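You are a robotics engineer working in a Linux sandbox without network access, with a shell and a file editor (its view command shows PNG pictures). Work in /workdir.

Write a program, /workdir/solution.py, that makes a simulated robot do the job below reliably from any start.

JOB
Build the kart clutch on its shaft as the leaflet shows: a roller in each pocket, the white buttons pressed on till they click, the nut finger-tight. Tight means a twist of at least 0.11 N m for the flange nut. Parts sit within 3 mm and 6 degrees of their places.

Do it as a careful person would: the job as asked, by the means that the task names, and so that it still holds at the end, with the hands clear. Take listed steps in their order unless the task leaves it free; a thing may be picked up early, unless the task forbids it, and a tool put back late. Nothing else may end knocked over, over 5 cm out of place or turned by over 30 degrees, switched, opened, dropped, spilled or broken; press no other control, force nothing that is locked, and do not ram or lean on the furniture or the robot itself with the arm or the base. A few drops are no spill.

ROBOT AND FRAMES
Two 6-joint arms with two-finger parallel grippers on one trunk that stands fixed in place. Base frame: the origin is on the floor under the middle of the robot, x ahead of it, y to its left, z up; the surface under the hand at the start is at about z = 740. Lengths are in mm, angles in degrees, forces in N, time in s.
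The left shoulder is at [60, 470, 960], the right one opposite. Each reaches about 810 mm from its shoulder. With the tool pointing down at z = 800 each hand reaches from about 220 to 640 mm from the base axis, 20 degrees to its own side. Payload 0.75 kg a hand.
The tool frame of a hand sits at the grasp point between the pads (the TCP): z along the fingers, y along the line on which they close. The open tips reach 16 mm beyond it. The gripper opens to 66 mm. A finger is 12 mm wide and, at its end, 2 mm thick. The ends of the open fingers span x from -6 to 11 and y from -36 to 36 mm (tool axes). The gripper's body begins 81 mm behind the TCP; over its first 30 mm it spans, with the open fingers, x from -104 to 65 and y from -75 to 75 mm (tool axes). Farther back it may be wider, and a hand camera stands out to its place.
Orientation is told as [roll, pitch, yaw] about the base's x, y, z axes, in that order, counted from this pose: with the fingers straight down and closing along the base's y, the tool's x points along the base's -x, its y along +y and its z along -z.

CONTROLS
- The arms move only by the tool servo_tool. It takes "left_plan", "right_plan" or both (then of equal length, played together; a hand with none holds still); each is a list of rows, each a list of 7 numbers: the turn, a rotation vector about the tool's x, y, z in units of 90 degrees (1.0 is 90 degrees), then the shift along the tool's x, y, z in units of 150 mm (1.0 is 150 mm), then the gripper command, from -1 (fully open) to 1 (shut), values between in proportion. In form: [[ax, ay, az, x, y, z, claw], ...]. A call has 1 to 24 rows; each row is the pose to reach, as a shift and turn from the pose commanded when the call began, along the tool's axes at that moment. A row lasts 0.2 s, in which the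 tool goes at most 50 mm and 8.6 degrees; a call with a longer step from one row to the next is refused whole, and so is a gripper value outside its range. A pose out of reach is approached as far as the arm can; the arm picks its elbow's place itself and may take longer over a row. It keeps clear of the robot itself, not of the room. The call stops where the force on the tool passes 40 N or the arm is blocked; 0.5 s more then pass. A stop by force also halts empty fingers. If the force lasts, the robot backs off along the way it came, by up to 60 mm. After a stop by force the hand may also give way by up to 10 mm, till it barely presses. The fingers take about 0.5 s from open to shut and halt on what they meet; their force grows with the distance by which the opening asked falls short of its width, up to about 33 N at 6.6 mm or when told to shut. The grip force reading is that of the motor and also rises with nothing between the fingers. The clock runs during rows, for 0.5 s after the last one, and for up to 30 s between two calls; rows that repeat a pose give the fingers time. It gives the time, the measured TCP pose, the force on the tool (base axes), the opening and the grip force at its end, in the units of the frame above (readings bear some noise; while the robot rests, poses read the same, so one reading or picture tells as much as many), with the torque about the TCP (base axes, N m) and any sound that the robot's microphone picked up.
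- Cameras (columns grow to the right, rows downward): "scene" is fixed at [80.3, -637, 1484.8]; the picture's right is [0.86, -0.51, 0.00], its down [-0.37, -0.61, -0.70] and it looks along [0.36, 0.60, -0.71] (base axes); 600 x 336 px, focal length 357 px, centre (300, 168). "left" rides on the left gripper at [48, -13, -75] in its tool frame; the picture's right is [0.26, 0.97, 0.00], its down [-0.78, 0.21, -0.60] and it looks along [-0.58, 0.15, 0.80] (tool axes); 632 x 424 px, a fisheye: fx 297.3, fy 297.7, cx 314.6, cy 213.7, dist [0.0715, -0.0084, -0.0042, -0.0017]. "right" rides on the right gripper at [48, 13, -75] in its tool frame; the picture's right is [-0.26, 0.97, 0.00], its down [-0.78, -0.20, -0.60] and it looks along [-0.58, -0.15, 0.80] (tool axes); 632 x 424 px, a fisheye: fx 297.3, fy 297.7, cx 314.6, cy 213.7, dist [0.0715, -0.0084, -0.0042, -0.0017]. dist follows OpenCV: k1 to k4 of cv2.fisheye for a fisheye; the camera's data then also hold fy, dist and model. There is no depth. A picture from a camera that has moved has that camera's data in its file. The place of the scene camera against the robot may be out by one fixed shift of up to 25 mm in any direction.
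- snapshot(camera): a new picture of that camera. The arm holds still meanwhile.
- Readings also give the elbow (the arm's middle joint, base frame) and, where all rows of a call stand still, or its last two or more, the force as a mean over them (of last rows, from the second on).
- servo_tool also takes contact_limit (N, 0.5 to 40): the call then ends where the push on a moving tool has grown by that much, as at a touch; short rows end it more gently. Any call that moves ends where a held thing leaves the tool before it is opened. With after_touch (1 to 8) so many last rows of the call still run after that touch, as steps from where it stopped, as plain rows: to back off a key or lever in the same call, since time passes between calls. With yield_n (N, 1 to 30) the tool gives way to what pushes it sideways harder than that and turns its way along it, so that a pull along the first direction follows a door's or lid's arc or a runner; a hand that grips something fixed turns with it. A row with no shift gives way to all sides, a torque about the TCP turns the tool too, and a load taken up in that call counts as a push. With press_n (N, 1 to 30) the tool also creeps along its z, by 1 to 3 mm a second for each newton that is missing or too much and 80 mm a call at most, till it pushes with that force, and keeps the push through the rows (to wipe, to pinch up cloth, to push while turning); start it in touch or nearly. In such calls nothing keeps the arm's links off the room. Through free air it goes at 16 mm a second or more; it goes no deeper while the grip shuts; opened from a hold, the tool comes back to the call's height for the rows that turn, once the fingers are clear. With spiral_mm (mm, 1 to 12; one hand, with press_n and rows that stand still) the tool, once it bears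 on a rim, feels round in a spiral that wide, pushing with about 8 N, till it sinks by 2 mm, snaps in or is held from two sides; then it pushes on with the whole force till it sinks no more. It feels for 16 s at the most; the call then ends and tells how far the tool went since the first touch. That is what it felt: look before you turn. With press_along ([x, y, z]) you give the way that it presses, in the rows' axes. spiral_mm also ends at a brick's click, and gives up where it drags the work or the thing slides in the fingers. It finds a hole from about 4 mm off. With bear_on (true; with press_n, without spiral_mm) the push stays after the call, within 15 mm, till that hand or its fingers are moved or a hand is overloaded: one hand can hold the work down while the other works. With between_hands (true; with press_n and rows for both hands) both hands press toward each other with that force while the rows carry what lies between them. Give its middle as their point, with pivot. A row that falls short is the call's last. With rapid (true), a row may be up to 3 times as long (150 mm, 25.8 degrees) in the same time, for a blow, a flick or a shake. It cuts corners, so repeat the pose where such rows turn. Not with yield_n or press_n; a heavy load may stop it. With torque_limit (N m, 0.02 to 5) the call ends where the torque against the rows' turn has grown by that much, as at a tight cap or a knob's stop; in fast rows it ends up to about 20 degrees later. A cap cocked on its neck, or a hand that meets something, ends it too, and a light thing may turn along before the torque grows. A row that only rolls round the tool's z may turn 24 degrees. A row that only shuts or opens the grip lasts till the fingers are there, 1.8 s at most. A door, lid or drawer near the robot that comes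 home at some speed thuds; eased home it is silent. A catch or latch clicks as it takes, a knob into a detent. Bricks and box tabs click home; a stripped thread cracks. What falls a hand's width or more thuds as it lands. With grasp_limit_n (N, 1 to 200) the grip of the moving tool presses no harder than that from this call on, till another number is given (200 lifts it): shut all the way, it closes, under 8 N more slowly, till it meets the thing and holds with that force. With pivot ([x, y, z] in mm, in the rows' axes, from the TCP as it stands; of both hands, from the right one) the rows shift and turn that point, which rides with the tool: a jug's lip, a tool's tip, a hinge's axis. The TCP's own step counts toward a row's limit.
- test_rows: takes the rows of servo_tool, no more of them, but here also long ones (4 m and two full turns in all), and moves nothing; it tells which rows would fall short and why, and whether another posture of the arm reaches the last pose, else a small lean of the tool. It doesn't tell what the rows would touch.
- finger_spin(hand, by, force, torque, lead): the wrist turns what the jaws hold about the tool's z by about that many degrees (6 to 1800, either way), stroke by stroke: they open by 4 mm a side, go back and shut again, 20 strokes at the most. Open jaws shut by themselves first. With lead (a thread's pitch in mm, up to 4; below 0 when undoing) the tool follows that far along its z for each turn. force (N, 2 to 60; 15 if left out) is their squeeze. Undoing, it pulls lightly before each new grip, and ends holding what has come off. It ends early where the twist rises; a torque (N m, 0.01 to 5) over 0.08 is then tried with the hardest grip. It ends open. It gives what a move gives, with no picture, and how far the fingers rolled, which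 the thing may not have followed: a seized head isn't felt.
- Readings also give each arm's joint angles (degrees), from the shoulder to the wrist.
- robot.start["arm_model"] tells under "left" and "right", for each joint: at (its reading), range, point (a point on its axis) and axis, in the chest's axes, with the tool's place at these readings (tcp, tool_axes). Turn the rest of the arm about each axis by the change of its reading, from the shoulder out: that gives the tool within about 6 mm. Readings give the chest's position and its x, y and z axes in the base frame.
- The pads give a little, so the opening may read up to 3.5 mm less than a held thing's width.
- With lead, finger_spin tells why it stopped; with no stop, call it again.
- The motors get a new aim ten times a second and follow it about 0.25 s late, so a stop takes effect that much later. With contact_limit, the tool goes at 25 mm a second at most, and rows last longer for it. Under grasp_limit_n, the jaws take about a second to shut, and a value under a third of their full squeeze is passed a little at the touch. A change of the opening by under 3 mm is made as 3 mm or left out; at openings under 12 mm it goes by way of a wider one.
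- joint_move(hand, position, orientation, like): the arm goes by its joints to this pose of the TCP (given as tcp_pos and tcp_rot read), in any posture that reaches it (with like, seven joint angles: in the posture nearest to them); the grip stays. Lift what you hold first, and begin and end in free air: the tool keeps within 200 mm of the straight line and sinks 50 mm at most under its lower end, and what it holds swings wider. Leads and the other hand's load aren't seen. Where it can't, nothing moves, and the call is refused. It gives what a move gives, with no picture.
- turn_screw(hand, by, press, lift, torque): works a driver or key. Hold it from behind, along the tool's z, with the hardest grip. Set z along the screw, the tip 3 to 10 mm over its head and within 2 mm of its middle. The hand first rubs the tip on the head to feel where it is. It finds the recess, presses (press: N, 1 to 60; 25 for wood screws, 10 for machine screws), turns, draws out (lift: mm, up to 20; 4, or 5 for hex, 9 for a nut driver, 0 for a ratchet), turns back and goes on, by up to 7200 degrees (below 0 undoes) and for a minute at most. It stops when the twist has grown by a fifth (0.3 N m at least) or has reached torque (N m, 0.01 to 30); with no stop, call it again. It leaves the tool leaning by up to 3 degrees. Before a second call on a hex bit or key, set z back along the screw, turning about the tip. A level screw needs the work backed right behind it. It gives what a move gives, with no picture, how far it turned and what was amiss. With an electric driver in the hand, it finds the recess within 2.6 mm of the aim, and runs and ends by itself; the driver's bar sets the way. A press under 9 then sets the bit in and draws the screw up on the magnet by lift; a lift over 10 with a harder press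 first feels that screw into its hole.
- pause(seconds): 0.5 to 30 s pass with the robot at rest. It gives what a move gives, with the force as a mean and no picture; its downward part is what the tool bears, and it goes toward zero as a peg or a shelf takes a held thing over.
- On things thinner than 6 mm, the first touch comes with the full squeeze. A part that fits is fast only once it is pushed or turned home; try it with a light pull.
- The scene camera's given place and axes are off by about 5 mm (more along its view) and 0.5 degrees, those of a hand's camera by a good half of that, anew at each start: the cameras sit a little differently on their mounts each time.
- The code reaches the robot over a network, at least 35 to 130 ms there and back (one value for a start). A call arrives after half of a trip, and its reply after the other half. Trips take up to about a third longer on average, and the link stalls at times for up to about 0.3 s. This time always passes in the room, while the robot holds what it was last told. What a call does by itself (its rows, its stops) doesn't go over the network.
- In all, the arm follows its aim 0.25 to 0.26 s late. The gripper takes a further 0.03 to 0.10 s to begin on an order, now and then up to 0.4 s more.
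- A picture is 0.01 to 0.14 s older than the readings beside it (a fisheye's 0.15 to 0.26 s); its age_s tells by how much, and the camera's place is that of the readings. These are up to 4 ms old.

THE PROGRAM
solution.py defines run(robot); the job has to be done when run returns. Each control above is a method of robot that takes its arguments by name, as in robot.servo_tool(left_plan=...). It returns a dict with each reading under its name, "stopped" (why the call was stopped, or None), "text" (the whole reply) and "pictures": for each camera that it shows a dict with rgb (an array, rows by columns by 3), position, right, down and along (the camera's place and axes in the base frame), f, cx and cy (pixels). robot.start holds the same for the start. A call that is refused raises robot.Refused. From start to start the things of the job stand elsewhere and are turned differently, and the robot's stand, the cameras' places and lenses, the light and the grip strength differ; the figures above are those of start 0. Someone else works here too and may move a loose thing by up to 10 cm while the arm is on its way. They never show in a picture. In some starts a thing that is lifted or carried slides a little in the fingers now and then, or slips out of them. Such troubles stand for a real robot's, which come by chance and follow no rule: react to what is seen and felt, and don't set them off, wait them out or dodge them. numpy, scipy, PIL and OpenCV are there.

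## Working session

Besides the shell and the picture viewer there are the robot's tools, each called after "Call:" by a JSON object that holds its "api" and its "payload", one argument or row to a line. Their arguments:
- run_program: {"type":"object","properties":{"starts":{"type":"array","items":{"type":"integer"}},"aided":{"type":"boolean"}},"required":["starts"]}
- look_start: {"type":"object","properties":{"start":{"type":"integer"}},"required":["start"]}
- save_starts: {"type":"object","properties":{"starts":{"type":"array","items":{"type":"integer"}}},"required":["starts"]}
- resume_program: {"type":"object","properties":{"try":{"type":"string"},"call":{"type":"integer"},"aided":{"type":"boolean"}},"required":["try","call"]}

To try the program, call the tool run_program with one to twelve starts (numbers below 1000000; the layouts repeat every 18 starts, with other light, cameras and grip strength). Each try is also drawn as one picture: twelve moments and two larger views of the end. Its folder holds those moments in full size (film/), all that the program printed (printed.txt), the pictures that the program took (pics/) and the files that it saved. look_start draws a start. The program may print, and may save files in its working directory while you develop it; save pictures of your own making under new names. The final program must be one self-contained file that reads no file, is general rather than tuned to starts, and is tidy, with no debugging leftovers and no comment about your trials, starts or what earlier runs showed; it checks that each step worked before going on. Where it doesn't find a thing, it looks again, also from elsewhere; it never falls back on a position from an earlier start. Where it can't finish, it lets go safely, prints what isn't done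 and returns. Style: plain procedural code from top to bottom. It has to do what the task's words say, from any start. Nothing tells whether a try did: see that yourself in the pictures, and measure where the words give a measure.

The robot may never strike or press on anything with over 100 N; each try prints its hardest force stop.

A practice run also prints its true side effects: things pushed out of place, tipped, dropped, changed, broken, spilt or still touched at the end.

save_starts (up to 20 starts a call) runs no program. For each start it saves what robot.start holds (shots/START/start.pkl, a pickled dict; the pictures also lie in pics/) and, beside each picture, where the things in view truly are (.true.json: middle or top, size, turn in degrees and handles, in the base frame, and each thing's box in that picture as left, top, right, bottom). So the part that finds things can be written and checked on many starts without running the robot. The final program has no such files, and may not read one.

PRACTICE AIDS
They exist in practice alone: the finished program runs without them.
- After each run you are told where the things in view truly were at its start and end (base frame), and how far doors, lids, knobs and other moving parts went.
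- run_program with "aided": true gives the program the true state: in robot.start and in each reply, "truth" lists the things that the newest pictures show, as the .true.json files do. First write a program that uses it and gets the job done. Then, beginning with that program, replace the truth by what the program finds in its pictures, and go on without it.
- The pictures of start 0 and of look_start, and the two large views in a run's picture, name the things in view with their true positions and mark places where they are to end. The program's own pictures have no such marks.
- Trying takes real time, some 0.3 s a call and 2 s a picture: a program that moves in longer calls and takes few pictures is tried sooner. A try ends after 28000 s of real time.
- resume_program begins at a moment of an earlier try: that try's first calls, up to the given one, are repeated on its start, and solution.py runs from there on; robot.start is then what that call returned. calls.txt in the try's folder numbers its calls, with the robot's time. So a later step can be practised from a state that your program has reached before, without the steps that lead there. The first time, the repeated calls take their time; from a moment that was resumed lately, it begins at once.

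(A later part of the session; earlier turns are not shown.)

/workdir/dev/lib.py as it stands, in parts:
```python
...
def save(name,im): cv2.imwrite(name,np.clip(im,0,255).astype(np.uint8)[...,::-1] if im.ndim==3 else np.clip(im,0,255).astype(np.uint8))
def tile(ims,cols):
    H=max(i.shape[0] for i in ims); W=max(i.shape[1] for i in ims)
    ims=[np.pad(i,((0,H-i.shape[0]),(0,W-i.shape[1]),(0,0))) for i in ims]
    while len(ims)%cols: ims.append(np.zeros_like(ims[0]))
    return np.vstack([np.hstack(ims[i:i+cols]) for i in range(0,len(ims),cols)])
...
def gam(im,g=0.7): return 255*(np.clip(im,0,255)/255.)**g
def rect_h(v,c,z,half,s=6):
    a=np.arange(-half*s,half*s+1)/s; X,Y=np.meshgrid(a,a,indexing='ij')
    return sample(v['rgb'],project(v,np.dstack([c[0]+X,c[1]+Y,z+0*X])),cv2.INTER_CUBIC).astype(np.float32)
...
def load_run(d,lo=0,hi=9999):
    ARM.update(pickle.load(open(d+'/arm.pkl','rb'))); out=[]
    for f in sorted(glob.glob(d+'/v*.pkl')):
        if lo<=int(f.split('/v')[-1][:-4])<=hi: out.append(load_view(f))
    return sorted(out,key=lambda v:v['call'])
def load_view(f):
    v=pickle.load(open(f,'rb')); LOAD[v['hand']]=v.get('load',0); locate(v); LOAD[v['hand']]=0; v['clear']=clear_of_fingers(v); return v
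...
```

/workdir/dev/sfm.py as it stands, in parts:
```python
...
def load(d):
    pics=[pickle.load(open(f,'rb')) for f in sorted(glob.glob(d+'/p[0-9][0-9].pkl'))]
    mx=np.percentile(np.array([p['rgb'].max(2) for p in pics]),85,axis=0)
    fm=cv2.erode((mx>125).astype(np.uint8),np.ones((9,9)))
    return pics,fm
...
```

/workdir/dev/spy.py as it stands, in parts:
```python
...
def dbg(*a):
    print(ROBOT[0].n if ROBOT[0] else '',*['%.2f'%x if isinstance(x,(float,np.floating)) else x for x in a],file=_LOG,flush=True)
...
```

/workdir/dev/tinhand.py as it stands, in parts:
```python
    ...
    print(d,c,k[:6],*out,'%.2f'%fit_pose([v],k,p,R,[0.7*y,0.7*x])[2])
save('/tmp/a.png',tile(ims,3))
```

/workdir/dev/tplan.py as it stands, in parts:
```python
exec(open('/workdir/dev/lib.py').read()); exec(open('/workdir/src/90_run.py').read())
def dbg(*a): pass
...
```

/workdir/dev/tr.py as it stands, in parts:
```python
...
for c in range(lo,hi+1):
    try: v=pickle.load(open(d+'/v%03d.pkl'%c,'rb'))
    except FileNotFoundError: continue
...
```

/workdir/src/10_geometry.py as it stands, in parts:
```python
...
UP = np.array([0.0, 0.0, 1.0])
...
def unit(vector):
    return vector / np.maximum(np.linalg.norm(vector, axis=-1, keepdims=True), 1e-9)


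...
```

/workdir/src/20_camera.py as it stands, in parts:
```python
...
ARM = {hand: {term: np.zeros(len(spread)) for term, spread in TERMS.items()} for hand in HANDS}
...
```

Call:
{"api": "run_program", "payload": {
  "starts": [14,15,16,17,19,4,6,7,8,9,10,12],
  "aided": true
}}

```text
start 14: the program ran to its end; ended at 1965 s after 810 calls; force stops 0; side effects: none; picture: runs/024_start14/film.png
truly, at the start (base frame, mm): shaft spacer middle [593.0, -293.0, 745.0], turned -159.0 degrees; fixed sheave middle [557.0, 107.0, 769.0], turned 31.0 degrees; idler bushing middle [340.0, -252.0, 747.0], turned 91.0 degrees; sliding sheave middle [315.0, 99.0, 756.0], turned 111.0 degrees; roller weight middle [450.0, -276.0, 757.0], turned 3.0 degrees; roller weight middle [452.0, -318.0, 757.0], turned 3.0 degrees; roller weight middle [455.0, -360.0, 757.0], turned 3.0 degrees; roller weight middle [500.0, -273.0, 757.0], turned 3.0 degrees; roller weight middle [502.0, -315.0, 757.0], turned 3.0 degrees; roller weight middle [505.0, -357.0, 757.0], turned 3.0 degrees; ramp plate middle [473.0, -557.0, 748.0], turned -127.0 degrees; thick washer middle [587.0, -378.0, 742.0], turned -124.0 degrees; slide button middle [378.0, -389.0, 746.0], turned 76.0 degrees; slide button middle [646.0, -306.0, 746.0], turned -8.0 degrees; flange nut middle [571.0, -435.0, 747.0], turned 3.0 degrees; roller rest middle [478.0, -317.0, 746.0], turned -87.0 degrees
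truly, at the end (base frame, mm): fixed sheave middle [495.0, -110.0, 809.0], turned 49.0 degrees; idler bushing middle [496.0, -109.0, 799.0], turned 125.0 degrees; sliding sheave middle [495.0, -109.0, 822.0], turned 138.0 degrees; roller weight middle [502.0, -77.0, 827.0], turned 78.0 degrees; roller weight middle [464.0, -120.0, 827.0], turned -162.0 degrees; roller weight middle [487.0, -144.0, 827.0], turned 78.0 degrees; roller weight middle [470.0, -88.0, 827.0], turned 138.0 degrees; ramp plate middle [495.0, -111.0, 846.0], turned -102.0 degrees; thick washer middle [496.0, -109.0, 856.0], turned -107.0 degrees; slide button middle [523.0, -78.0, 839.0], turned -123.0 degrees; slide button middle [508.0, -149.0, 839.0], turned -157.0 degrees; slide button middle [454.0, -101.0, 839.0], turned -164.0 degrees; flange nut middle [495.0, -110.0, 866.0], turned 47.0 degrees; roller rest middle [477.0, -317.0, 746.0], turned -87.0 degrees
calibration: 2933 marks, misfit 0.32 mm
setback: the button is not where it was
setback: the button stands beside its pin
setback: the button is not where it was
the clutch is built

start 15: the program ran to its end; ended at 2137 s after 931 calls; force stops 0; side effects: none; picture: runs/024_start15/film.png
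truly, at the start (base frame, mm): shaft spacer middle [414.0, 147.0, 745.0], turned 12.0 degrees; fixed sheave middle [545.0, 118.0, 769.0], turned 14.0 degrees; idler bushing middle [348.0, -61.0, 747.0], turned -106.0 degrees; sliding sheave middle [481.0, 389.0, 756.0], turned 144.0 degrees; roller weight middle [491.0, -142.0, 757.0], turned -12.0 degrees; roller weight middle [482.0, -184.0, 757.0], turned -12.0 degrees; roller weight middle [473.0, -225.0, 757.0], turned -12.0 degrees; roller weight middle [539.0, -153.0, 757.0], turned -12.0 degrees; roller weight middle [531.0, -194.0, 757.0], turned -12.0 degrees; roller weight middle [522.0, -235.0, 757.0], turned -12.0 degrees; ramp plate middle [576.0, -361.0, 748.0], turned -36.0 degrees; thick washer middle [605.0, -76.0, 742.0], turned -87.0 degrees; slide button middle [600.0, -216.0, 746.0], turned -67.0 degrees; slide button middle [267.0, -293.0, 746.0], turned -75.0 degrees; slide button middle [366.0, -130.0, 746.0], turned -32.0 degrees; flange nut middle [246.0, -130.0, 747.0], turned -24.0 degrees
truly, at the end (base frame, mm): fixed sheave middle [494.0, -10.0, 809.0], turned -46.0 degrees; sliding sheave middle [494.0, -10.0, 822.0], turned -178.0 degrees; roller weight middle [474.0, 20.0, 827.0], turned -58.0 degrees; roller weight middle [510.0, 21.0, 827.0], turned 62.0 degrees; roller weight middle [458.0, -12.0, 827.0], turned 2.0 degrees; roller weight middle [477.0, -41.0, 827.0], turned 62.0 degrees; ramp plate middle [495.0, -10.0, 846.0], turned 62.0 degrees; thick washer middle [496.0, -10.0, 856.0], turned -87.0 degrees; slide button middle [458.0, -32.0, 839.0], turned -167.0 degrees; slide button middle [492.0, 32.0, 839.0], turned -168.0 degrees; flange nut middle [246.0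, -130.0, 747.0], turned -24.0 degrees; roller rest middle [505.0, -189.0, 746.0], turned -102.0 degrees
calibration: 2685 marks, misfit 0.27 mm
setback: the roller has shifted too far in the fingers
setback: the nut is not where it was
setback: the nut is not where it was
no nut is to be seen
not done: nut

start 16: the program ran to its end; ended at 1672 s after 731 calls; force stops 1, the hardest at 40 N; side effects: none; picture: runs/024_start16/film.png
truly, at the start (base frame, mm): shaft spacer middle [356.0, -51.0, 745.0], turned -166.0 degrees; fixed sheave middle [458.0, 38.0, 769.0], turned 158.0 degrees; idler bushing middle [553.0, -72.0, 747.0], turned -150.0 degrees; sliding sheave middle [591.0, 213.0, 756.0], turned -64.0 degrees; roller weight middle [253.0, -204.0, 757.0], turned 36.0 degrees; roller weight middle [278.0, -238.0, 757.0], turned 36.0 degrees; roller weight middle [303.0, -272.0, 757.0], turned 36.0 degrees; roller weight middle [294.0, -175.0, 757.0], turned 36.0 degrees; roller weight middle [318.0, -209.0, 757.0], turned 36.0 degrees; roller weight middle [343.0, -242.0, 757.0], turned 36.0 degrees; ramp plate middle [364.0, -490.0, 748.0], turned -103.0 degrees; thick washer middle [600.0, -174.0, 742.0], turned 56.0 degrees; slide button middle [553.0, -307.0, 746.0], turned 136.0 degrees; slide button middle [397.0, -603.0, 746.0], turned -6.0 degrees; slide button middle [449.0, -286.0, 746.0], turned -169.0 degrees; flange nut middle [548.0, -245.0, 747.0], turned 70.0 degrees
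truly, at the end (base frame, mm): fixed sheave middle [445.0, -160.0, 809.0], turned -175.0 degrees; sliding sheave middle [445.0, -159.0, 822.0], turned -124.0 degrees; roller weight middle [426.0, -186.0, 827.0], turned -124.0 degrees; ramp plate middle [445.0, -160.0, 846.0], turned -124.0 degrees; thick washer middle [445.0, -160.0, 856.0], turned 53.0 degrees; slide button middle [483.0, -141.0, 839.0], turned -102.0 degrees; slide button middle [442.0, -201.0, 839.0], turned -90.0 degrees; slide button middle [410.0, -136.0, 839.0], turned -169.0 degrees; flange nut middle [445.0, -160.0, 866.0], turned -61.0 degrees; roller rest middle [298.0, -223.0, 746.0], turned -54.0 degrees
calibration: 3124 marks, misfit 0.31 mm
setback: the sliding sheave slipped out of the fingers
setback: the sliding sheave is not where it was
setback: the roller is not where it was
the clutch is built

start 17: the program ran to its end; ended at 1942 s after 834 calls; force stops 0; side effects: none; picture: runs/024_start17/film.png
truly, at the start (base frame, mm): shaft spacer middle [478.0, 279.0, 745.0], turned 116.0 degrees; fixed sheave middle [491.0, 148.0, 769.0], turned -170.0 degrees; idler bushing middle [330.0, 210.0, 747.0], turned -162.0 degrees; sliding sheave middle [358.0, 357.0, 756.0], turned 135.0 degrees; roller weight middle [279.0, -79.0, 757.0], turned 24.0 degrees; roller weight middle [296.0, -117.0, 757.0], turned 24.0 degrees; roller weight middle [314.0, -155.0, 757.0], turned 24.0 degrees; roller weight middle [325.0, -58.0, 757.0], turned 24.0 degrees; roller weight middle [342.0, -96.0, 757.0], turned 24.0 degrees; roller weight middle [359.0, -135.0, 757.0], turned 24.0 degrees; ramp plate middle [492.0, -436.0, 748.0], turned -173.0 degrees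; thick washer middle [319.0, 66.0, 742.0], turned 38.0 degrees; slide button middle [548.0, 20.0, 746.0], turned -158.0 degrees; slide button middle [618.0, -167.0, 746.0], turned 129.0 degrees; slide button middle [315.0, -290.0, 746.0], turned 144.0 degrees; flange nut middle [290.0, -233.0, 747.0], turned 61.0 degrees
truly, at the end (base frame, mm): fixed sheave middle [445.0, -10.0, 809.0], turned 142.0 degrees; idler bushing middle [446.0, -10.0, 799.0], turned -79.0 degrees; sliding sheave middle [445.0, -11.0, 822.0], turned 22.0 degrees; roller weight middle [450.0, 24.0, 827.0], turned 82.0 degrees; roller weight middle [471.0, -32.0, 827.0], turned -38.0 degrees; roller weight middle [415.0, -24.0, 827.0], turned 22.0 degrees; roller weight middle [440.0, -47.0, 827.0], turned 82.0 degrees; ramp plate middle [445.0, -10.0, 846.0], turned 142.0 degrees; thick washer middle [445.0, -11.0, 856.0], turned -64.0 degrees; slide button middle [461.0, -50.0, 839.0], turned -174.0 degrees; slide button middle [403.0, -5.0, 839.0], turned 166.0 degrees; slide button middle [470.0, 22.0, 839.0], turned -178.0 degrees; flange nut middle [452.0, 22.0, 851.0], turned 49.0 degrees
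calibration: 2791 marks, misfit 0.36 mm
setback: the nut slipped out of the fingers
no nut is to be seen
not done: nut

start 19: the program ran to its end; ended at 1628 s after 688 calls; force stops 0; side effects: none; picture: runs/024_start19/film.png
truly, at the start (base frame, mm): shaft spacer middle [388.0, -214.0, 745.0], turned -140.0 degrees; fixed sheave middle [549.0, 59.0, 769.0], turned -42.0 degrees; idler bushing middle [396.0, -281.0, 747.0], turned 99.0 degrees; sliding sheave middle [445.0, 302.0, 756.0], turned 118.0 degrees; roller weight middle [511.0, -280.0, 757.0], turned -7.0 degrees; roller weight middle [506.0, -321.0, 757.0], turned -7.0 degrees; roller weight middle [501.0, -363.0, 757.0], turned -7.0 degrees; roller weight middle [561.0, -286.0, 757.0], turned -7.0 degrees; roller weight middle [556.0, -328.0, 757.0], turned -7.0 degrees; roller weight middle [550.0, -369.0, 757.0], turned -7.0 degrees; ramp plate middle [271.0, -251.0, 748.0], turned 54.0 degrees; thick washer middle [659.0, -99.0, 742.0], turned -62.0 degrees; slide button middle [489.0, -473.0, 746.0], turned 117.0 degrees; slide button middle [594.0, -131.0, 746.0], turned -76.0 degrees; slide button middle [565.0, -439.0, 746.0], turned 150.0 degrees; flange nut middle [654.0, -365.0, 747.0], turned -55.0 degrees
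truly, at the end (base frame, mm): fixed sheave middle [494.0, -160.0, 809.0], turned -124.0 degrees; sliding sheave middle [494.0, -159.0, 822.0], turned -154.0 degrees; roller weight middle [463.0, -175.0, 827.0], turned 26.0 degrees; roller weight middle [492.0, -192.0, 827.0], turned -93.0 degrees; ramp plate middle [495.0, -160.0, 846.0], turned 87.0 degrees; thick washer middle [496.0, -160.0, 856.0], turned 24.0 degrees; slide button middle [471.0, -194.0, 839.0], turned -112.0 degrees; slide button middle [475.0, -122.0, 839.0], turned 168.0 degrees; flange nut middle [495.0, -160.0, 866.0], turned -35.0 degrees; roller rest middle [526.0, -325.0, 746.0], turned -97.0 degrees
calibration: 2441 marks, misfit 0.32 mm
setback: the fixed sheave is not where it was
the clutch is built

start 4: the program ran to its end; ended at 894 s after 404 calls; force stops 0; side effects: none; picture: runs/024_start4/film.png
truly, at the start (base frame, mm): shaft spacer middle [439.0, 174.0, 745.0], turned 156.0 degrees; fixed sheave middle [253.0, -49.0, 769.0], turned 3.0 degrees; idler bushing middle [460.0, 104.0, 747.0], turned 147.0 degrees; sliding sheave middle [487.0, 340.0, 756.0], turned -64.0 degrees; roller weight middle [444.0, -197.0, 757.0], turned -27.0 degrees; roller weight middle [424.0, -234.0, 757.0], turned -27.0 degrees; roller weight middle [405.0, -272.0, 757.0], turned -27.0 degrees; roller weight middle [488.0, -220.0, 757.0], turned -27.0 degrees; roller weight middle [469.0, -257.0, 757.0], turned -27.0 degrees; roller weight middle [450.0, -295.0, 757.0], turned -27.0 degrees; ramp plate middle [453.0, -532.0, 748.0], turned -35.0 degrees; thick washer middle [255.0, -284.0, 742.0], turned -98.0 degrees; slide button middle [296.0, -156.0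, 746.0], turned -17.0 degrees; slide button middle [383.0, -429.0, 746.0], turned 174.0 degrees; slide button middle [581.0, -296.0, 746.0], turned -174.0 degrees; flange nut middle [605.0, -65.0, 747.0], turned 165.0 degrees
truly, at the end (base frame, mm): fixed sheave middle [445.0, -60.0, 809.0], turned 1.0 degrees; sliding sheave middle [445.0, -60.0, 822.0], turned -27.0 degrees; roller weight middle [477.0, -76.0, 827.0], turned -32.0 degrees; roller weight middle [447.0, -96.0, 827.0], turned 90.0 degrees; roller weight middle [444.0, -24.0, 827.0], turned -86.0 degrees; roller weight middle [486.0, -220.0, 757.0], turned -28.0 degrees; roller weight middle [416.0, -79.0, 827.0], turned -147.0 degrees; roller weight middle [414.0, -44.0, 827.0], turned -29.0 degrees; ramp plate middle [453.0, -532.0, 748.0], turned -35.0 degrees; thick washer middle [255.0, -284.0, 742.0], turned -98.0 degrees; slide button middle [296.0, -156.0, 746.0], turned -17.0 degrees; slide button middle [383.0, -429.0, 746.0], turned 174.0 degrees; slide button middle [581.0, -296.0, 746.0], turned -174.0 degrees; flange nut middle [605.0, -65.0, 747.0], turned 165.0 degrees; roller rest middle [445.0, -245.0, 746.0], turned -118.0 degrees
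calibration: 3448 marks, misfit 0.24 mm
setback: the roller is not where it was
setback: the roller is not where it was
setback: no grip on the roller is within reach
setback: no grip on the roller is within reach
setback: no grip on the roller is within reach
setback: no grip on the roller is within reach
setback: no grip on the roller is within reach
setback: no grip on the roller is within reach
setback: no grip on the roller is within reach
not done: roller, button, button, button, ramp plate, washer, nut

start 6: the program ran to its end; ended at 1901 s after 763 calls; force stops 0; side effects: none; picture: runs/024_start6/film.png
truly, at the start (base frame, mm): shaft spacer middle [314.0, 99.0, 745.0], turned -13.0 degrees; fixed sheave middle [414.0, 236.0, 769.0], turned 19.0 degrees; idler bushing middle [520.0, 153.0, 747.0], turned 169.0 degrees; sliding sheave middle [533.0, 405.0, 756.0], turned -153.0 degrees; roller weight middle [325.0, -126.0, 757.0], turned 31.0 degrees; roller weight middle [347.0, -161.0, 757.0], turned 31.0 degrees; roller weight middle [369.0, -197.0, 757.0], turned 31.0 degrees; roller weight middle [368.0, -100.0, 757.0], turned 31.0 degrees; roller weight middle [390.0, -135.0, 757.0], turned 31.0 degrees; roller weight middle [412.0, -171.0, 757.0], turned 31.0 degrees; ramp plate middle [423.0, -388.0, 748.0], turned -80.0 degrees; thick washer middle [500.0, -128.0, 742.0], turned 134.0 degrees; slide button middle [389.0, -271.0, 746.0], turned -23.0 degrees; slide button middle [307.0, 3.0, 746.0], turned -129.0 degrees; slide button middle [451.0, -285.0, 746.0], turned -114.0 degrees; flange nut middle [478.0, -71.0, 747.0], turned -157.0 degrees
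truly, at the end (base frame, mm): fixed sheave middle [445.0, 41.0, 809.0], turned -63.0 degrees; sliding sheave middle [445.0, 40.0, 822.0], turned -127.0 degrees; roller weight middle [424.0, 11.0, 827.0], turned 53.0 degrees; roller weight middle [460.0, 7.0, 827.0], turned 113.0 degrees; ramp plate middle [445.0, 40.0, 846.0], turned -126.0 degrees; thick washer middle [444.0, 39.0, 856.0], turned -173.0 degrees; slide button middle [484.0, 57.0, 839.0], turned -158.0 degrees; slide button middle [440.0, -2.0, 839.0], turned 166.0 degrees; slide button middle [412.0, 65.0, 839.0], turned -169.0 degrees; flange nut middle [445.0, 40.0, 866.0], turned 177.0 degrees
calibration: 4023 marks, misfit 0.27 mm
setback: the roller is not where it was
setback: the nut is not where it was
the clutch is built

start 7: the program ran to its end; ended at 1143 s after 496 calls; force stops 0; side effects: none; picture: runs/024_start7/film.png
truly, at the start (base frame, mm): shaft spacer middle [379.0, 76.0, 745.0], turned -172.0 degrees; fixed sheave middle [369.0, 206.0, 769.0], turned 88.0 degrees; idler bushing middle [581.0, -18.0, 747.0], turned 144.0 degrees; sliding sheave middle [573.0, 359.0, 756.0], turned 68.0 degrees; roller weight middle [484.0, -205.0, 757.0], turned -11.0 degrees; roller weight middle [476.0, -246.0, 757.0], turned -11.0 degrees; roller weight middle [468.0, -287.0, 757.0], turned -11.0 degrees; roller weight middle [533.0, -214.0, 757.0], turned -11.0 degrees; roller weight middle [525.0, -255.0, 757.0], turned -11.0 degrees; roller weight middle [517.0, -297.0, 757.0], turned -11.0 degrees; ramp plate middle [474.0, -425.0, 748.0], turned -13.0 degrees; thick washer middle [250.0, -370.0, 742.0], turned 39.0 degrees; slide button middle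 [369.0, -111.0, 746.0], turned 160.0 degrees; slide button middle [187.0, -178.0, 746.0], turned 101.0 degrees; slide button middle [395.0, -311.0, 746.0], turned -97.0 degrees; flange nut middle [303.0, -15.0, 747.0], turned -103.0 degrees
truly, at the end (base frame, mm): fixed sheave middle [445.0, -60.0, 809.0], turned 153.0 degrees; sliding sheave middle [444.0, -60.0, 822.0], turned 131.0 degrees; roller weight middle [432.0, -94.0, 827.0], turned 71.0 degrees; roller weight middle [466.0, -86.0, 827.0], turned 131.0 degrees; roller weight middle [412.0, -65.0, 827.0], turned -169.0 degrees; roller weight middle [476.0, -54.0, 827.0], turned 11.0 degrees; roller weight middle [423.0, -36.0, 827.0], turned 131.0 degrees; roller weight middle [454.0, -29.0, 827.0], turned 71.0 degrees; ramp plate middle [474.0, -425.0, 748.0], turned -13.0 degrees; thick washer middle [250.0, -370.0, 742.0], turned 39.0 degrees; slide button middle [369.0, -111.0, 746.0], turned 160.0 degrees; slide button middle [187.0, -178.0, 746.0], turned 101.0 degrees; slide button middle [476.0, -33.0, 839.0], turned -81.0 degrees; flange nut middle [303.0, -15.0, 747.0], turned -103.0 degrees; roller rest middle [498.0, -251.0, 746.0], turned -102.0 degrees
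calibration: 3438 marks, misfit 0.32 mm
setback: the right arm was held up on its way
setback: the right arm was held up on its way
setback: the right arm was held up on its way
setback: the right arm was held up on its way
setback: the right arm was held up on its way
setback: the right arm was held up on its way
setback: the right arm was held up on its way
not done: button, button, ramp plate, washer, nut

start 8: the program ran to its end; ended at 1538 s after 692 calls; force stops 0; side effects: none; picture: runs/024_start8/film.png
truly, at the start (base frame, mm): shaft spacer middle [562.0, 82.0, 745.0], turned -149.0 degrees; fixed sheave middle [694.0, 325.0, 769.0], turned -28.0 degrees; idler bushing middle [624.0, -152.0, 747.0], turned -122.0 degrees; sliding sheave middle [279.0, 292.0, 756.0], turned -178.0 degrees; roller weight middle [484.0, -179.0, 757.0], turned -3.0 degrees; roller weight middle [482.0, -221.0, 757.0], turned -3.0 degrees; roller weight middle [480.0, -263.0, 757.0], turned -3.0 degrees; roller weight middle [534.0, -182.0, 757.0], turned -3.0 degrees; roller weight middle [532.0, -224.0, 757.0], turned -3.0 degrees; roller weight middle [530.0, -266.0, 757.0], turned -3.0 degrees; ramp plate middle [563.0, -433.0, 748.0], turned -155.0 degrees; thick washer middle [360.0, -334.0, 742.0], turned 41.0 degrees; slide button middle [388.0, -220.0, 746.0], turned -128.0 degrees; slide button middle [408.0, -287.0, 746.0], turned 155.0 degrees; slide button middle [689.0, -253.0, 746.0], turned 68.0 degrees; flange nut middle [395.0, -82.0, 747.0], turned -104.0 degrees
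truly, at the end (base frame, mm): fixed sheave middle [495.0, -60.0, 809.0], turned -105.0 degrees; sliding sheave middle [496.0, -60.0, 822.0], turned -80.0 degrees; roller weight middle [528.0, -71.0, 827.0], turned -20.0 degrees; roller weight middle [469.0, -84.0, 827.0], turned 40.0 degrees; roller weight middle [501.0, -93.0, 827.0], turned 100.0 degrees; roller weight middle [524.0, -38.0, 827.0], turned 40.0 degrees; roller weight middle [464.0, -49.0, 827.0], turned -22.0 degrees; roller weight middle [490.0, -25.0, 827.0], turned 100.0 degrees; ramp plate middle [563.0, -433.0, 748.0], turned -155.0 degrees; thick washer middle [360.0, -334.0, 742.0], turned 41.0 degrees; slide button middle [259.0, -83.0, 746.0], turned 148.0 degrees; slide button middle [510.0, -21.0, 839.0], turned -166.0 degrees; slide button middle [455.0, -68.0, 839.0], turned 100.0 degrees; flange nut middle [395.0, -82.0, 747.0], turned -104.0 degrees; roller rest middle [506.0, -223.0, 746.0], turned -93.0 degrees
calibration: 3069 marks, misfit 0.24 mm
setback: the idler slipped out of the fingers
setback: the button is not where it was
no roller is to be seen
not done: roller, button, ramp plate, washer, nut

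start 9: the program ran to its end; ended at 1814 s after 793 calls; force stops 0; side effects: none; picture: runs/024_start9/film.png
truly, at the start (base frame, mm): shaft spacer middle [358.0, -119.0, 745.0], turned 158.0 degrees; fixed sheave middle [559.0, 152.0, 769.0], turned -106.0 degrees; idler bushing middle [623.0, -194.0, 747.0], turned 179.0 degrees; sliding sheave middle [362.0, 349.0, 756.0], turned 77.0 degrees; roller weight middle [470.0, -246.0, 757.0], turned -12.0 degrees; roller weight middle [461.0, -287.0, 757.0], turned -12.0 degrees; roller weight middle [452.0, -328.0, 757.0], turned -12.0 degrees; roller weight middle [519.0, -256.0, 757.0], turned -12.0 degrees; roller weight middle [510.0, -297.0, 757.0], turned -12.0 degrees; roller weight middle [501.0, -338.0, 757.0], turned -12.0 degrees; ramp plate middle [639.0, -382.0, 748.0], turned 129.0 degrees; thick washer middle [464.0, 53.0, 742.0], turned -8.0 degrees; slide button middle [614.0, -113.0, 746.0], turned -62.0 degrees; slide button middle [601.0, -64.0, 746.0], turned -29.0 degrees; slide button middle [325.0, -445.0, 746.0], turned 161.0 degrees; flange nut middle [463.0, -522.0, 747.0], turned -27.0 degrees
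truly, at the end (base frame, mm): fixed sheave middle [496.0, -110.0, 809.0], turned -73.0 degrees; sliding sheave middle [496.0, -111.0, 822.0], turned 124.0 degrees; roller weight middle [479.0, -83.0, 827.0], turned 124.0 degrees; roller weight middle [515.0, -139.0, 827.0], turned 124.0 degrees; roller weight middle [512.0, -78.0, 827.0], turned 63.0 degrees; roller weight middle [481.0, -143.0, 827.0], turned 64.0 degrees; roller weight middle [532.0, -108.0, 827.0], turned -176.0 degrees; roller weight middle [463.0, -112.0, 827.0], turned -176.0 degrees; ramp plate middle [639.0, -382.0, 748.0], turned 129.0 degrees; thick washer middle [464.0, 53.0, 742.0], turned -8.0 degrees; slide button middle [458.0, -92.0, 839.0], turned 85.0 degrees; slide button middle [531.0, -87.0, 839.0], turned -72.0 degrees; slide button middle [308.0, -84.0, 746.0], turned -153.0 degrees; flange nut middle [463.0, -522.0, 747.0], turned -27.0 degrees; roller rest middle [480.0, -292.0, 746.0], turned -102.0 degrees
calibration: 2766 marks, misfit 0.25 mm
setback: the button stands beside its pin
setback: the button is not where it was
setback: the button is not where it was
setback: the button is not where it was
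no button is to be seen
not done: button, ramp plate, washer, nut

start 10: the program ran to its end; ended at 2142 s after 870 calls; force stops 0; side effects: none; picture: runs/024_start10/film.png
truly, at the start (base frame, mm): shaft spacer middle [268.0, -4.0, 745.0], turned 57.0 degrees; fixed sheave middle [492.0, 80.0, 769.0], turned 87.0 degrees; idler bushing middle [356.0, 221.0, 747.0], turned 153.0 degrees; sliding sheave middle [518.0, 286.0, 756.0], turned 107.0 degrees; roller weight middle [407.0, -218.0, 757.0], turned -34.0 degrees; roller weight middle [383.0, -253.0, 757.0], turned -34.0 degrees; roller weight middle [360.0, -287.0, 757.0], turned -34.0 degrees; roller weight middle [448.0, -246.0, 757.0], turned -34.0 degrees; roller weight middle [425.0, -281.0, 757.0], turned -34.0 degrees; roller weight middle [401.0, -315.0, 757.0], turned -34.0 degrees; ramp plate middle [509.0, -486.0, 748.0], turned -76.0 degrees; thick washer middle [606.0, -129.0, 742.0], turned 80.0 degrees; slide button middle [370.0, -88.0, 746.0], turned 164.0 degrees; slide button middle [567.0, -361.0, 746.0], turned 128.0 degrees; flange nut middle [594.0, -19.0, 747.0], turned 144.0 degrees; roller rest middle [405.0, -267.0, 746.0], turned -124.0 degrees
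truly, at the end (base frame, mm): fixed sheave middle [495.0, -110.0, 809.0], turned 109.0 degrees; sliding sheave middle [496.0, -111.0, 822.0], turned -7.0 degrees; roller weight middle [483.0, -79.0, 827.0], turned 114.0 degrees; roller weight middle [461.0, -107.0, 827.0], turned -7.0 degrees; roller weight middle [516.0, -85.0, 827.0], turned 53.0 degrees; roller weight middle [476.0, -137.0, 827.0], turned -127.0 degrees; roller weight middle [509.0, -143.0, 827.0], turned 113.0 degrees; roller weight middle [532.0, -114.0, 827.0], turned 173.0 degrees; ramp plate middle [495.0, -110.0, 846.0], turned 113.0 degrees; thick washer middle [496.0, -109.0, 856.0], turned 39.0 degrees; slide button middle [535.0, -95.0, 839.0], turned -107.0 degrees; slide button middle [462.0, -86.0, 839.0], turned 167.0 degrees; slide button middle [491.0, -153.0, 839.0], turned -96.0 degrees; flange nut middle [495.0, -110.0, 866.0], turned 173.0 degrees; roller rest middle [404.0, -267.0, 746.0], turned -125.0 degrees
calibration: 3474 marks, misfit 0.25 mm
setback: the washer is not where it was
setback: the idler slipped out of the fingers
setback: the button does not click
setback: the button stands beside its pin
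the clutch is built

start 12: the program ran to its end; ended at 1406 s after 612 calls; force stops 0; side effects: none; picture: runs/024_start12/film.png
truly, at the start (base frame, mm): shaft spacer middle [276.0, -2.0, 745.0], turned -177.0 degrees; fixed sheave middle [573.0, 338.0, 769.0], turned -117.0 degrees; idler bushing middle [522.0, 205.0, 747.0], turned 26.0 degrees; sliding sheave middle [380.0, 208.0, 756.0], turned -52.0 degrees; roller weight middle [473.0, -68.0, 757.0], turned -29.0 degrees; roller weight middle [453.0, -105.0, 757.0], turned -29.0 degrees; roller weight middle [433.0, -141.0, 757.0], turned -29.0 degrees; roller weight middle [517.0, -92.0, 757.0], turned -29.0 degrees; roller weight middle [497.0, -129.0, 757.0], turned -29.0 degrees; roller weight middle [477.0, -165.0, 757.0], turned -29.0 degrees; ramp plate middle [648.0, -257.0, 748.0], turned 121.0 degrees; thick washer middle [497.0, -238.0, 742.0], turned -13.0 degrees; slide button middle [353.0, 85.0, 746.0], turned -98.0 degrees; slide button middle [603.0, 7.0, 746.0], turned 55.0 degrees; slide button middle [302.0, -75.0, 746.0], turned 81.0 degrees; flange nut middle [585.0, 165.0, 747.0], turned 128.0 degrees
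truly, at the end (base frame, mm): fixed sheave middle [495.0, 90.0, 809.0], turned 120.0 degrees; sliding sheave middle [496.0, 91.0, 822.0], turned -1.0 degrees; roller weight middle [479.0, 123.0, 827.0], turned 119.0 degrees; roller weight middle [513.0, 62.0, 827.0], turned -61.0 degrees; roller weight middle [477.0, 60.0, 827.0], turned 59.0 degrees; roller weight middle [530.0, 91.0, 827.0], turned -1.0 degrees; ramp plate middle [648.0, -257.0, 748.0], turned 121.0 degrees; thick washer middle [497.0, -238.0, 742.0], turned -13.0 degrees; slide button middle [495.0, 49.0, 839.0], turned -90.0 degrees; slide button middle [603.0, 7.0, 746.0], turned 55.0 degrees; slide button middle [302.0, -75.0, 746.0], turned 81.0 degrees; flange nut middle [585.0, 165.0, 747.0], turned 128.0 degrees
calibration: 3643 marks, misfit 0.24 mm
no roller is to be seen
not done: roller, button, button, ramp plate, washer, nut
```

```bash
cd /workdir
cat > dev/lg.sh <<'EOF'
#!/bin/sh
# usage: lg.sh run start lo hi [exclude-regex]
awk -v lo=$3 -v hi=$4 '$1>=lo && $1<=hi' /workdir/runs/$1_start$2/dbg.txt | grep -v -E "${5:-spot|bring|fits}" | cut -c1-${W:-140}
EOF
chmod +x dev/lg.sh; for s in 8 12 4 7 9 15 17; do echo "== $s: $(grep -E 'SETBACK' runs/024_start$s/dbg.txt | awk '{printf "%s ", $1}') last-done: $(grep '##' runs/024_start$s/dbg.txt | tail -1)"; done
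grep -E 'pocket|sheave \[' runs/024_start8/dbg.txt | tail -22 | cut -c1-100; echo; grep -E 'pocket|sheave \[' runs/024_start12/dbg.txt | tail -16 | cut -c1-100
```

```text
== 8: 160 387  last-done: 435 ## done button cpu 4 t 980.50
== 12:  last-done: 392 ## done roller cpu 2 t 932.00
== 4: 295 314 352 359 366 373 380 387 394  last-done: 352 ## done roller cpu 3 t 803.50
== 7: 414 426 438 450 462 474 486  last-done: 404 ## done button cpu 2 t 951.50
== 9: 398 420 460 594  last-done: 590 ## done button cpu 2 t 1380.80
== 15: 413 657 735  last-done: 653 ## done washer cpu 1 t 1550.70
== 17: 639  last-done: 600 ## done washer cpu 1 t 1446.90
395 pocket 120 [-0.   1.3 -1.1] -0.58 0.58 1.00
395 pocket 180 [0.  2.5 0.4] -8.13 0.65 1.00
395 pocket 240 [0.  2.4 1.6] 0.20 0.62 1.00
395 pocket 300 [0.  1.6 1. ] 2.54 0.64 1.00
418 sheave [ 0.1 -0.3  0. ] 0.04 0.52
424 sheave [-0.4 -1.2  0. ] 0.51 0.41
435 sheave [-0.6 -2.3  0. ] -0.33 0.57
435 pocket 0 [-0.  -1.4 -0.3] 3.42 0.58 1.00
435 pocket 60 [0.  0.9 1.7] -4.75 0.63 1.00
435 pocket 120 [0.  1.7 1.4] -0.69 0.64 1.00
435 pocket 180 [0.  2.4 0.1] -6.71 0.61 1.00
435 pocket 240 [-0.  -1.3 -1. ] -6.10 0.58 1.00
435 pocket 300 [0.  2.  1.6] 9.59 0.51 1.00
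490 sheave [-1.4 -0.6  0. ] 0.09 0.51
498 sheave [-1.1 -0.5  0. ] 0.39 0.47
509 sheave [0.2 0.3 0. ] 1.74 0.44
509 pocket 0 [-0.  -7.3 -3. ] -10.12 0.43 1.00
509 pocket 60 [-0.  -4.  -0.5] 1.33 0.56 1.00
509 pocket 120 [ 0.  -1.   0.4] -1.39 0.50 1.00
509 pocket 180 [ 0.  -4.4  2. ] -4.22 0.37 1.00
509 pocket 240 [0.  0.  0.7] -1.78 0.51 1.00
509 pocket 300 [-0.  -0.  -0.3] -1.06 0.48 1.00

392 sheave [ 0.4 -1.2  0. ] -0.90 0.59
392 pocket 0 [0.  1.9 1.8] 1.21 0.64 1.00
392 pocket 60 [0.  2.  1.7] 0.37 0.65 1.00
392 pocket 120 [-0.  -4.4 -1.1] -3.26 0.64 1.00
392 pocket 180 [-0.  -0.7 -1.7] 1.32 0.58 1.00
392 pocket 240 [-0.   1.9 -1.8] -1.62 0.63 1.00
392 pocket 300 [ 0.  -4.3  0.2] 1.97 0.66 1.00
408 sheave [ 1.7 -2.7  0. ] -0.10 0.58
415 sheave [ 1.7 -3.3  0. ] 0.72 0.55
429 sheave [-0.9  0.1  0. ] 1.86 0.45
429 pocket 0 [ 0.  -1.4  1.3] -5.20 0.58 1.00
429 pocket 60 [ 0.  -3.1  0.3] -16.85 0.51 1.00
429 pocket 120 [-0.  -1.  -1.4] -3.64 0.41 1.00
429 pocket 180 [-0.  -0.7 -2. ] -0.13 0.62 1.00
429 pocket 240 [0.  0.  0.2] 3.25 0.54 1.00
429 pocket 300 [ 0.  -1.5  8.3] 18.43 0.40 0.40
```

```bash
cd /workdir && cat > dev/top.py <<'EOF'
# usage: top.py run:call ... ; top views of the sheave
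exec(open('/workdir/dev/lib.py').read())
ims=[]
for a in sys.argv[1:]:
    d,c=a.split(':'); d='runs/'+d; c=int(c)
    ARM.update(pickle.load(open(d+'/arm.pkl','rb'))); S=pickle.load(open(sorted(glob.glob(d+'/s*.pkl'))[0],'rb'))
    v=load_view(d+'/v%03d.pkl'%c); ax=S['WORK']['axis']
    im=gam(rect_h(v,ax,832,66,3)).astype(np.uint8); cv2.putText(im,a,(3,14),0,0.5,(0,0,255),1); ims.append(im)
    print(a,'slant %.0f'%np.degrees(np.arccos(unit(v['eye']-ax-90*UP)[2])),'dist %.0f'%np.linalg.norm(v['eye']-ax-90*UP))
save('/tmp/a.png',tile(ims,3))
EOF
python3 dev/top.py 024_start8:435 024_start8:509 024_start12:429 024_start12:392 024_start9:590 024_start14:$(grep -E 'pocket 0' runs/024_start14/dbg.txt | tail -1 | cut -d' ' -f1); dev/lg.sh 024 4 285 360 'spot|bring|fits|pocket|sink'
```

```text
024_start8:435 slant 10 dist 186
024_start8:509 slant 38 dist 188
024_start12:429 slant 51 dist 188
024_start12:392 slant 8 dist 187
024_start9:590 slant 8 dist 187
024_start14:583 slant 9 dist 188
290 sheave [ 0.7 -1.1  0. ] 1.19 0.60
290 ## done roller cpu 2 t 687.70
290 == roller right 0.52 True 155/0 151/-10
295 sight roller [7.4 9.  0. ] 8.30 0.53 0.00
295 SETBACK the roller is not where it was
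302 sheave [-0.2 -1.3  0. ] -0.03 0.59
311 == roller right 0.51 True 159/0 151/-10
314 sight roller [ 7.9 10.4  0. ] 8.42 0.52 0.00
314 SETBACK the roller is not where it was
321 sheave [-0.3 -1.2  0. ] 0.12 0.57
330 == roller right 0.50 True 154/0 151/-10
333 sight roller [-0.  -0.1  0. ] 4.72 0.53 1.00
336 down [-0.6 -0.5  0.2] [-1.7 -0.6  1.5]
337 gripped [-0.7 -0.6  0.2] 11.80
339 in hand [0.7 0.3 0. ] 0.53
342 regrip [-0.8  0.1  1.6] 3.60 0.55 0.51
342 sheave [-0.  -1.1  0. ] 0.08 0.56
352 sheave [-0.2 -0.6  0. ] 1.04 0.57
352 ## done roller cpu 3 t 803.50
352 == roller left inf True 147/-35 -147/-35
352 SETBACK no grip on the roller is within reach
359 sheave [-0.2 -0.6  0. ] 0.01 0.57
359 == roller left inf True 147/-35 -147/-35
359 SETBACK no grip on the roller is within reach
```

View /tmp/a.png

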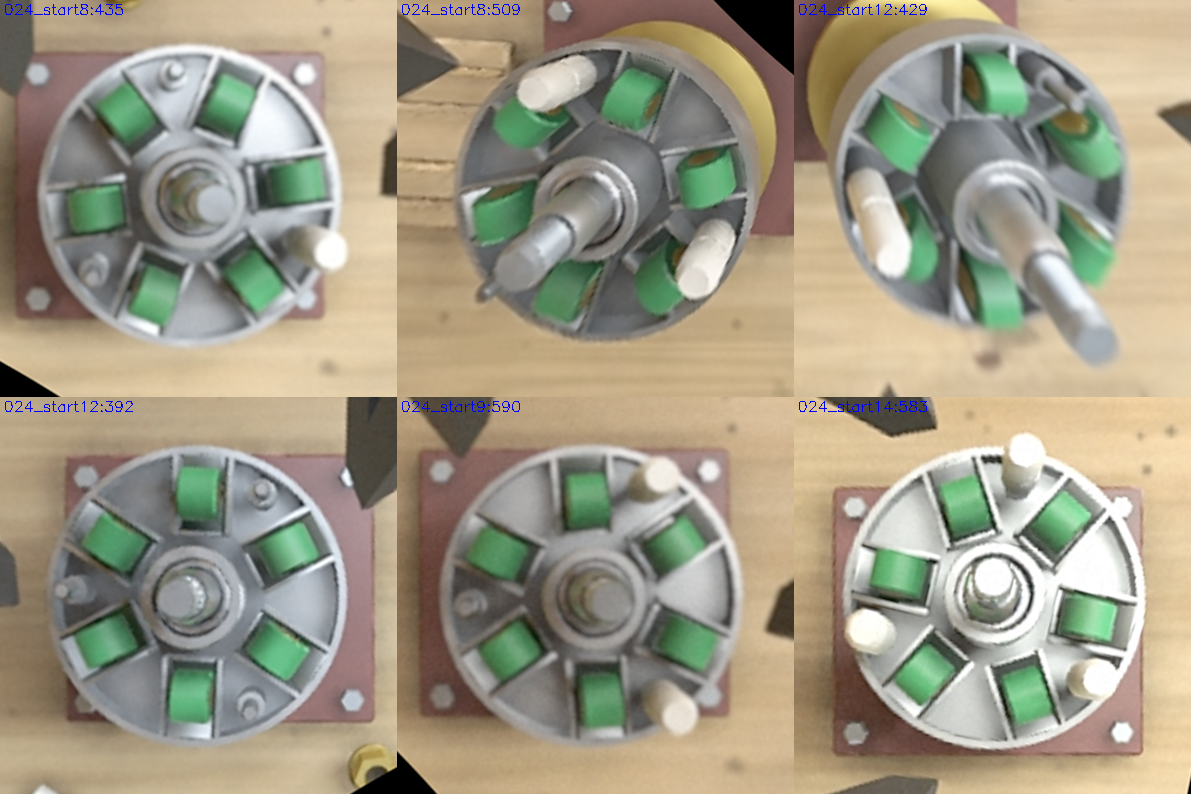

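```bash
cd /workdir && wc -l src/*.py dev/*.py && ls runs | tail -30
```

```text
   142 src/10_geometry.py
   106 src/20_camera.py
    39 src/25_hand.py
    94 src/30_calibration.py
   124 src/40_edges.py
   166 src/50_motion.py
    46 src/55_survey.py
   213 src/60_find.py
   218 src/65_plan.py
   343 src/70_handling.py
    90 src/80_rings.py
   155 src/85_pockets.py
    93 src/90_run.py
    29 dev/base.py
    10 dev/e1.py
    29 dev/e2.py
    20 dev/e3.py
    30 dev/e4.py
    20 dev/e5.py
    35 dev/e6.py
    28 dev/e7.py
    33 dev/fitk.py
    12 dev/full.py
     9 dev/jl.py
    38 dev/kin.py
    23 dev/lagfit.py
    72 dev/lib.py
    16 dev/mont.py
    25 dev/mot.py
    21 dev/rz.py
    80 dev/sfm.py
    12 dev/show.py
    37 dev/spy.py
    38 dev/survopt.py
    21 dev/tcal.py
    19 dev/tfind.py
     9 dev/thand.py
    19 dev/thand2.py
    14 dev/tinhand.py
    10 dev/top.py
    21 dev/tplan.py
    17 dev/tplan2.py
     7 dev/tr.py
    19 dev/x1.py
    13 dev/x2.py
    11 dev/x3.py
    11 dev/x4.py
    16 dev/x5.py
     9 dev/x6.py
    41 dev/x7.py
    28 dev/x8.py
    31 dev/x9.py
  2762 total
013_start9
014_start0
015_start0
015_start5
015_start6
016_start0
017_start5
018_start5
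019_start5
020_start5
021_start5
022_start0
022_start13
022_start5
023_start0
023_start13
023_start3
023_start5
024_start10
024_start12
024_start14
024_start15
024_start16
024_start17
024_start19
024_start4
024_start6
024_start7
024_start8
024_start9
```

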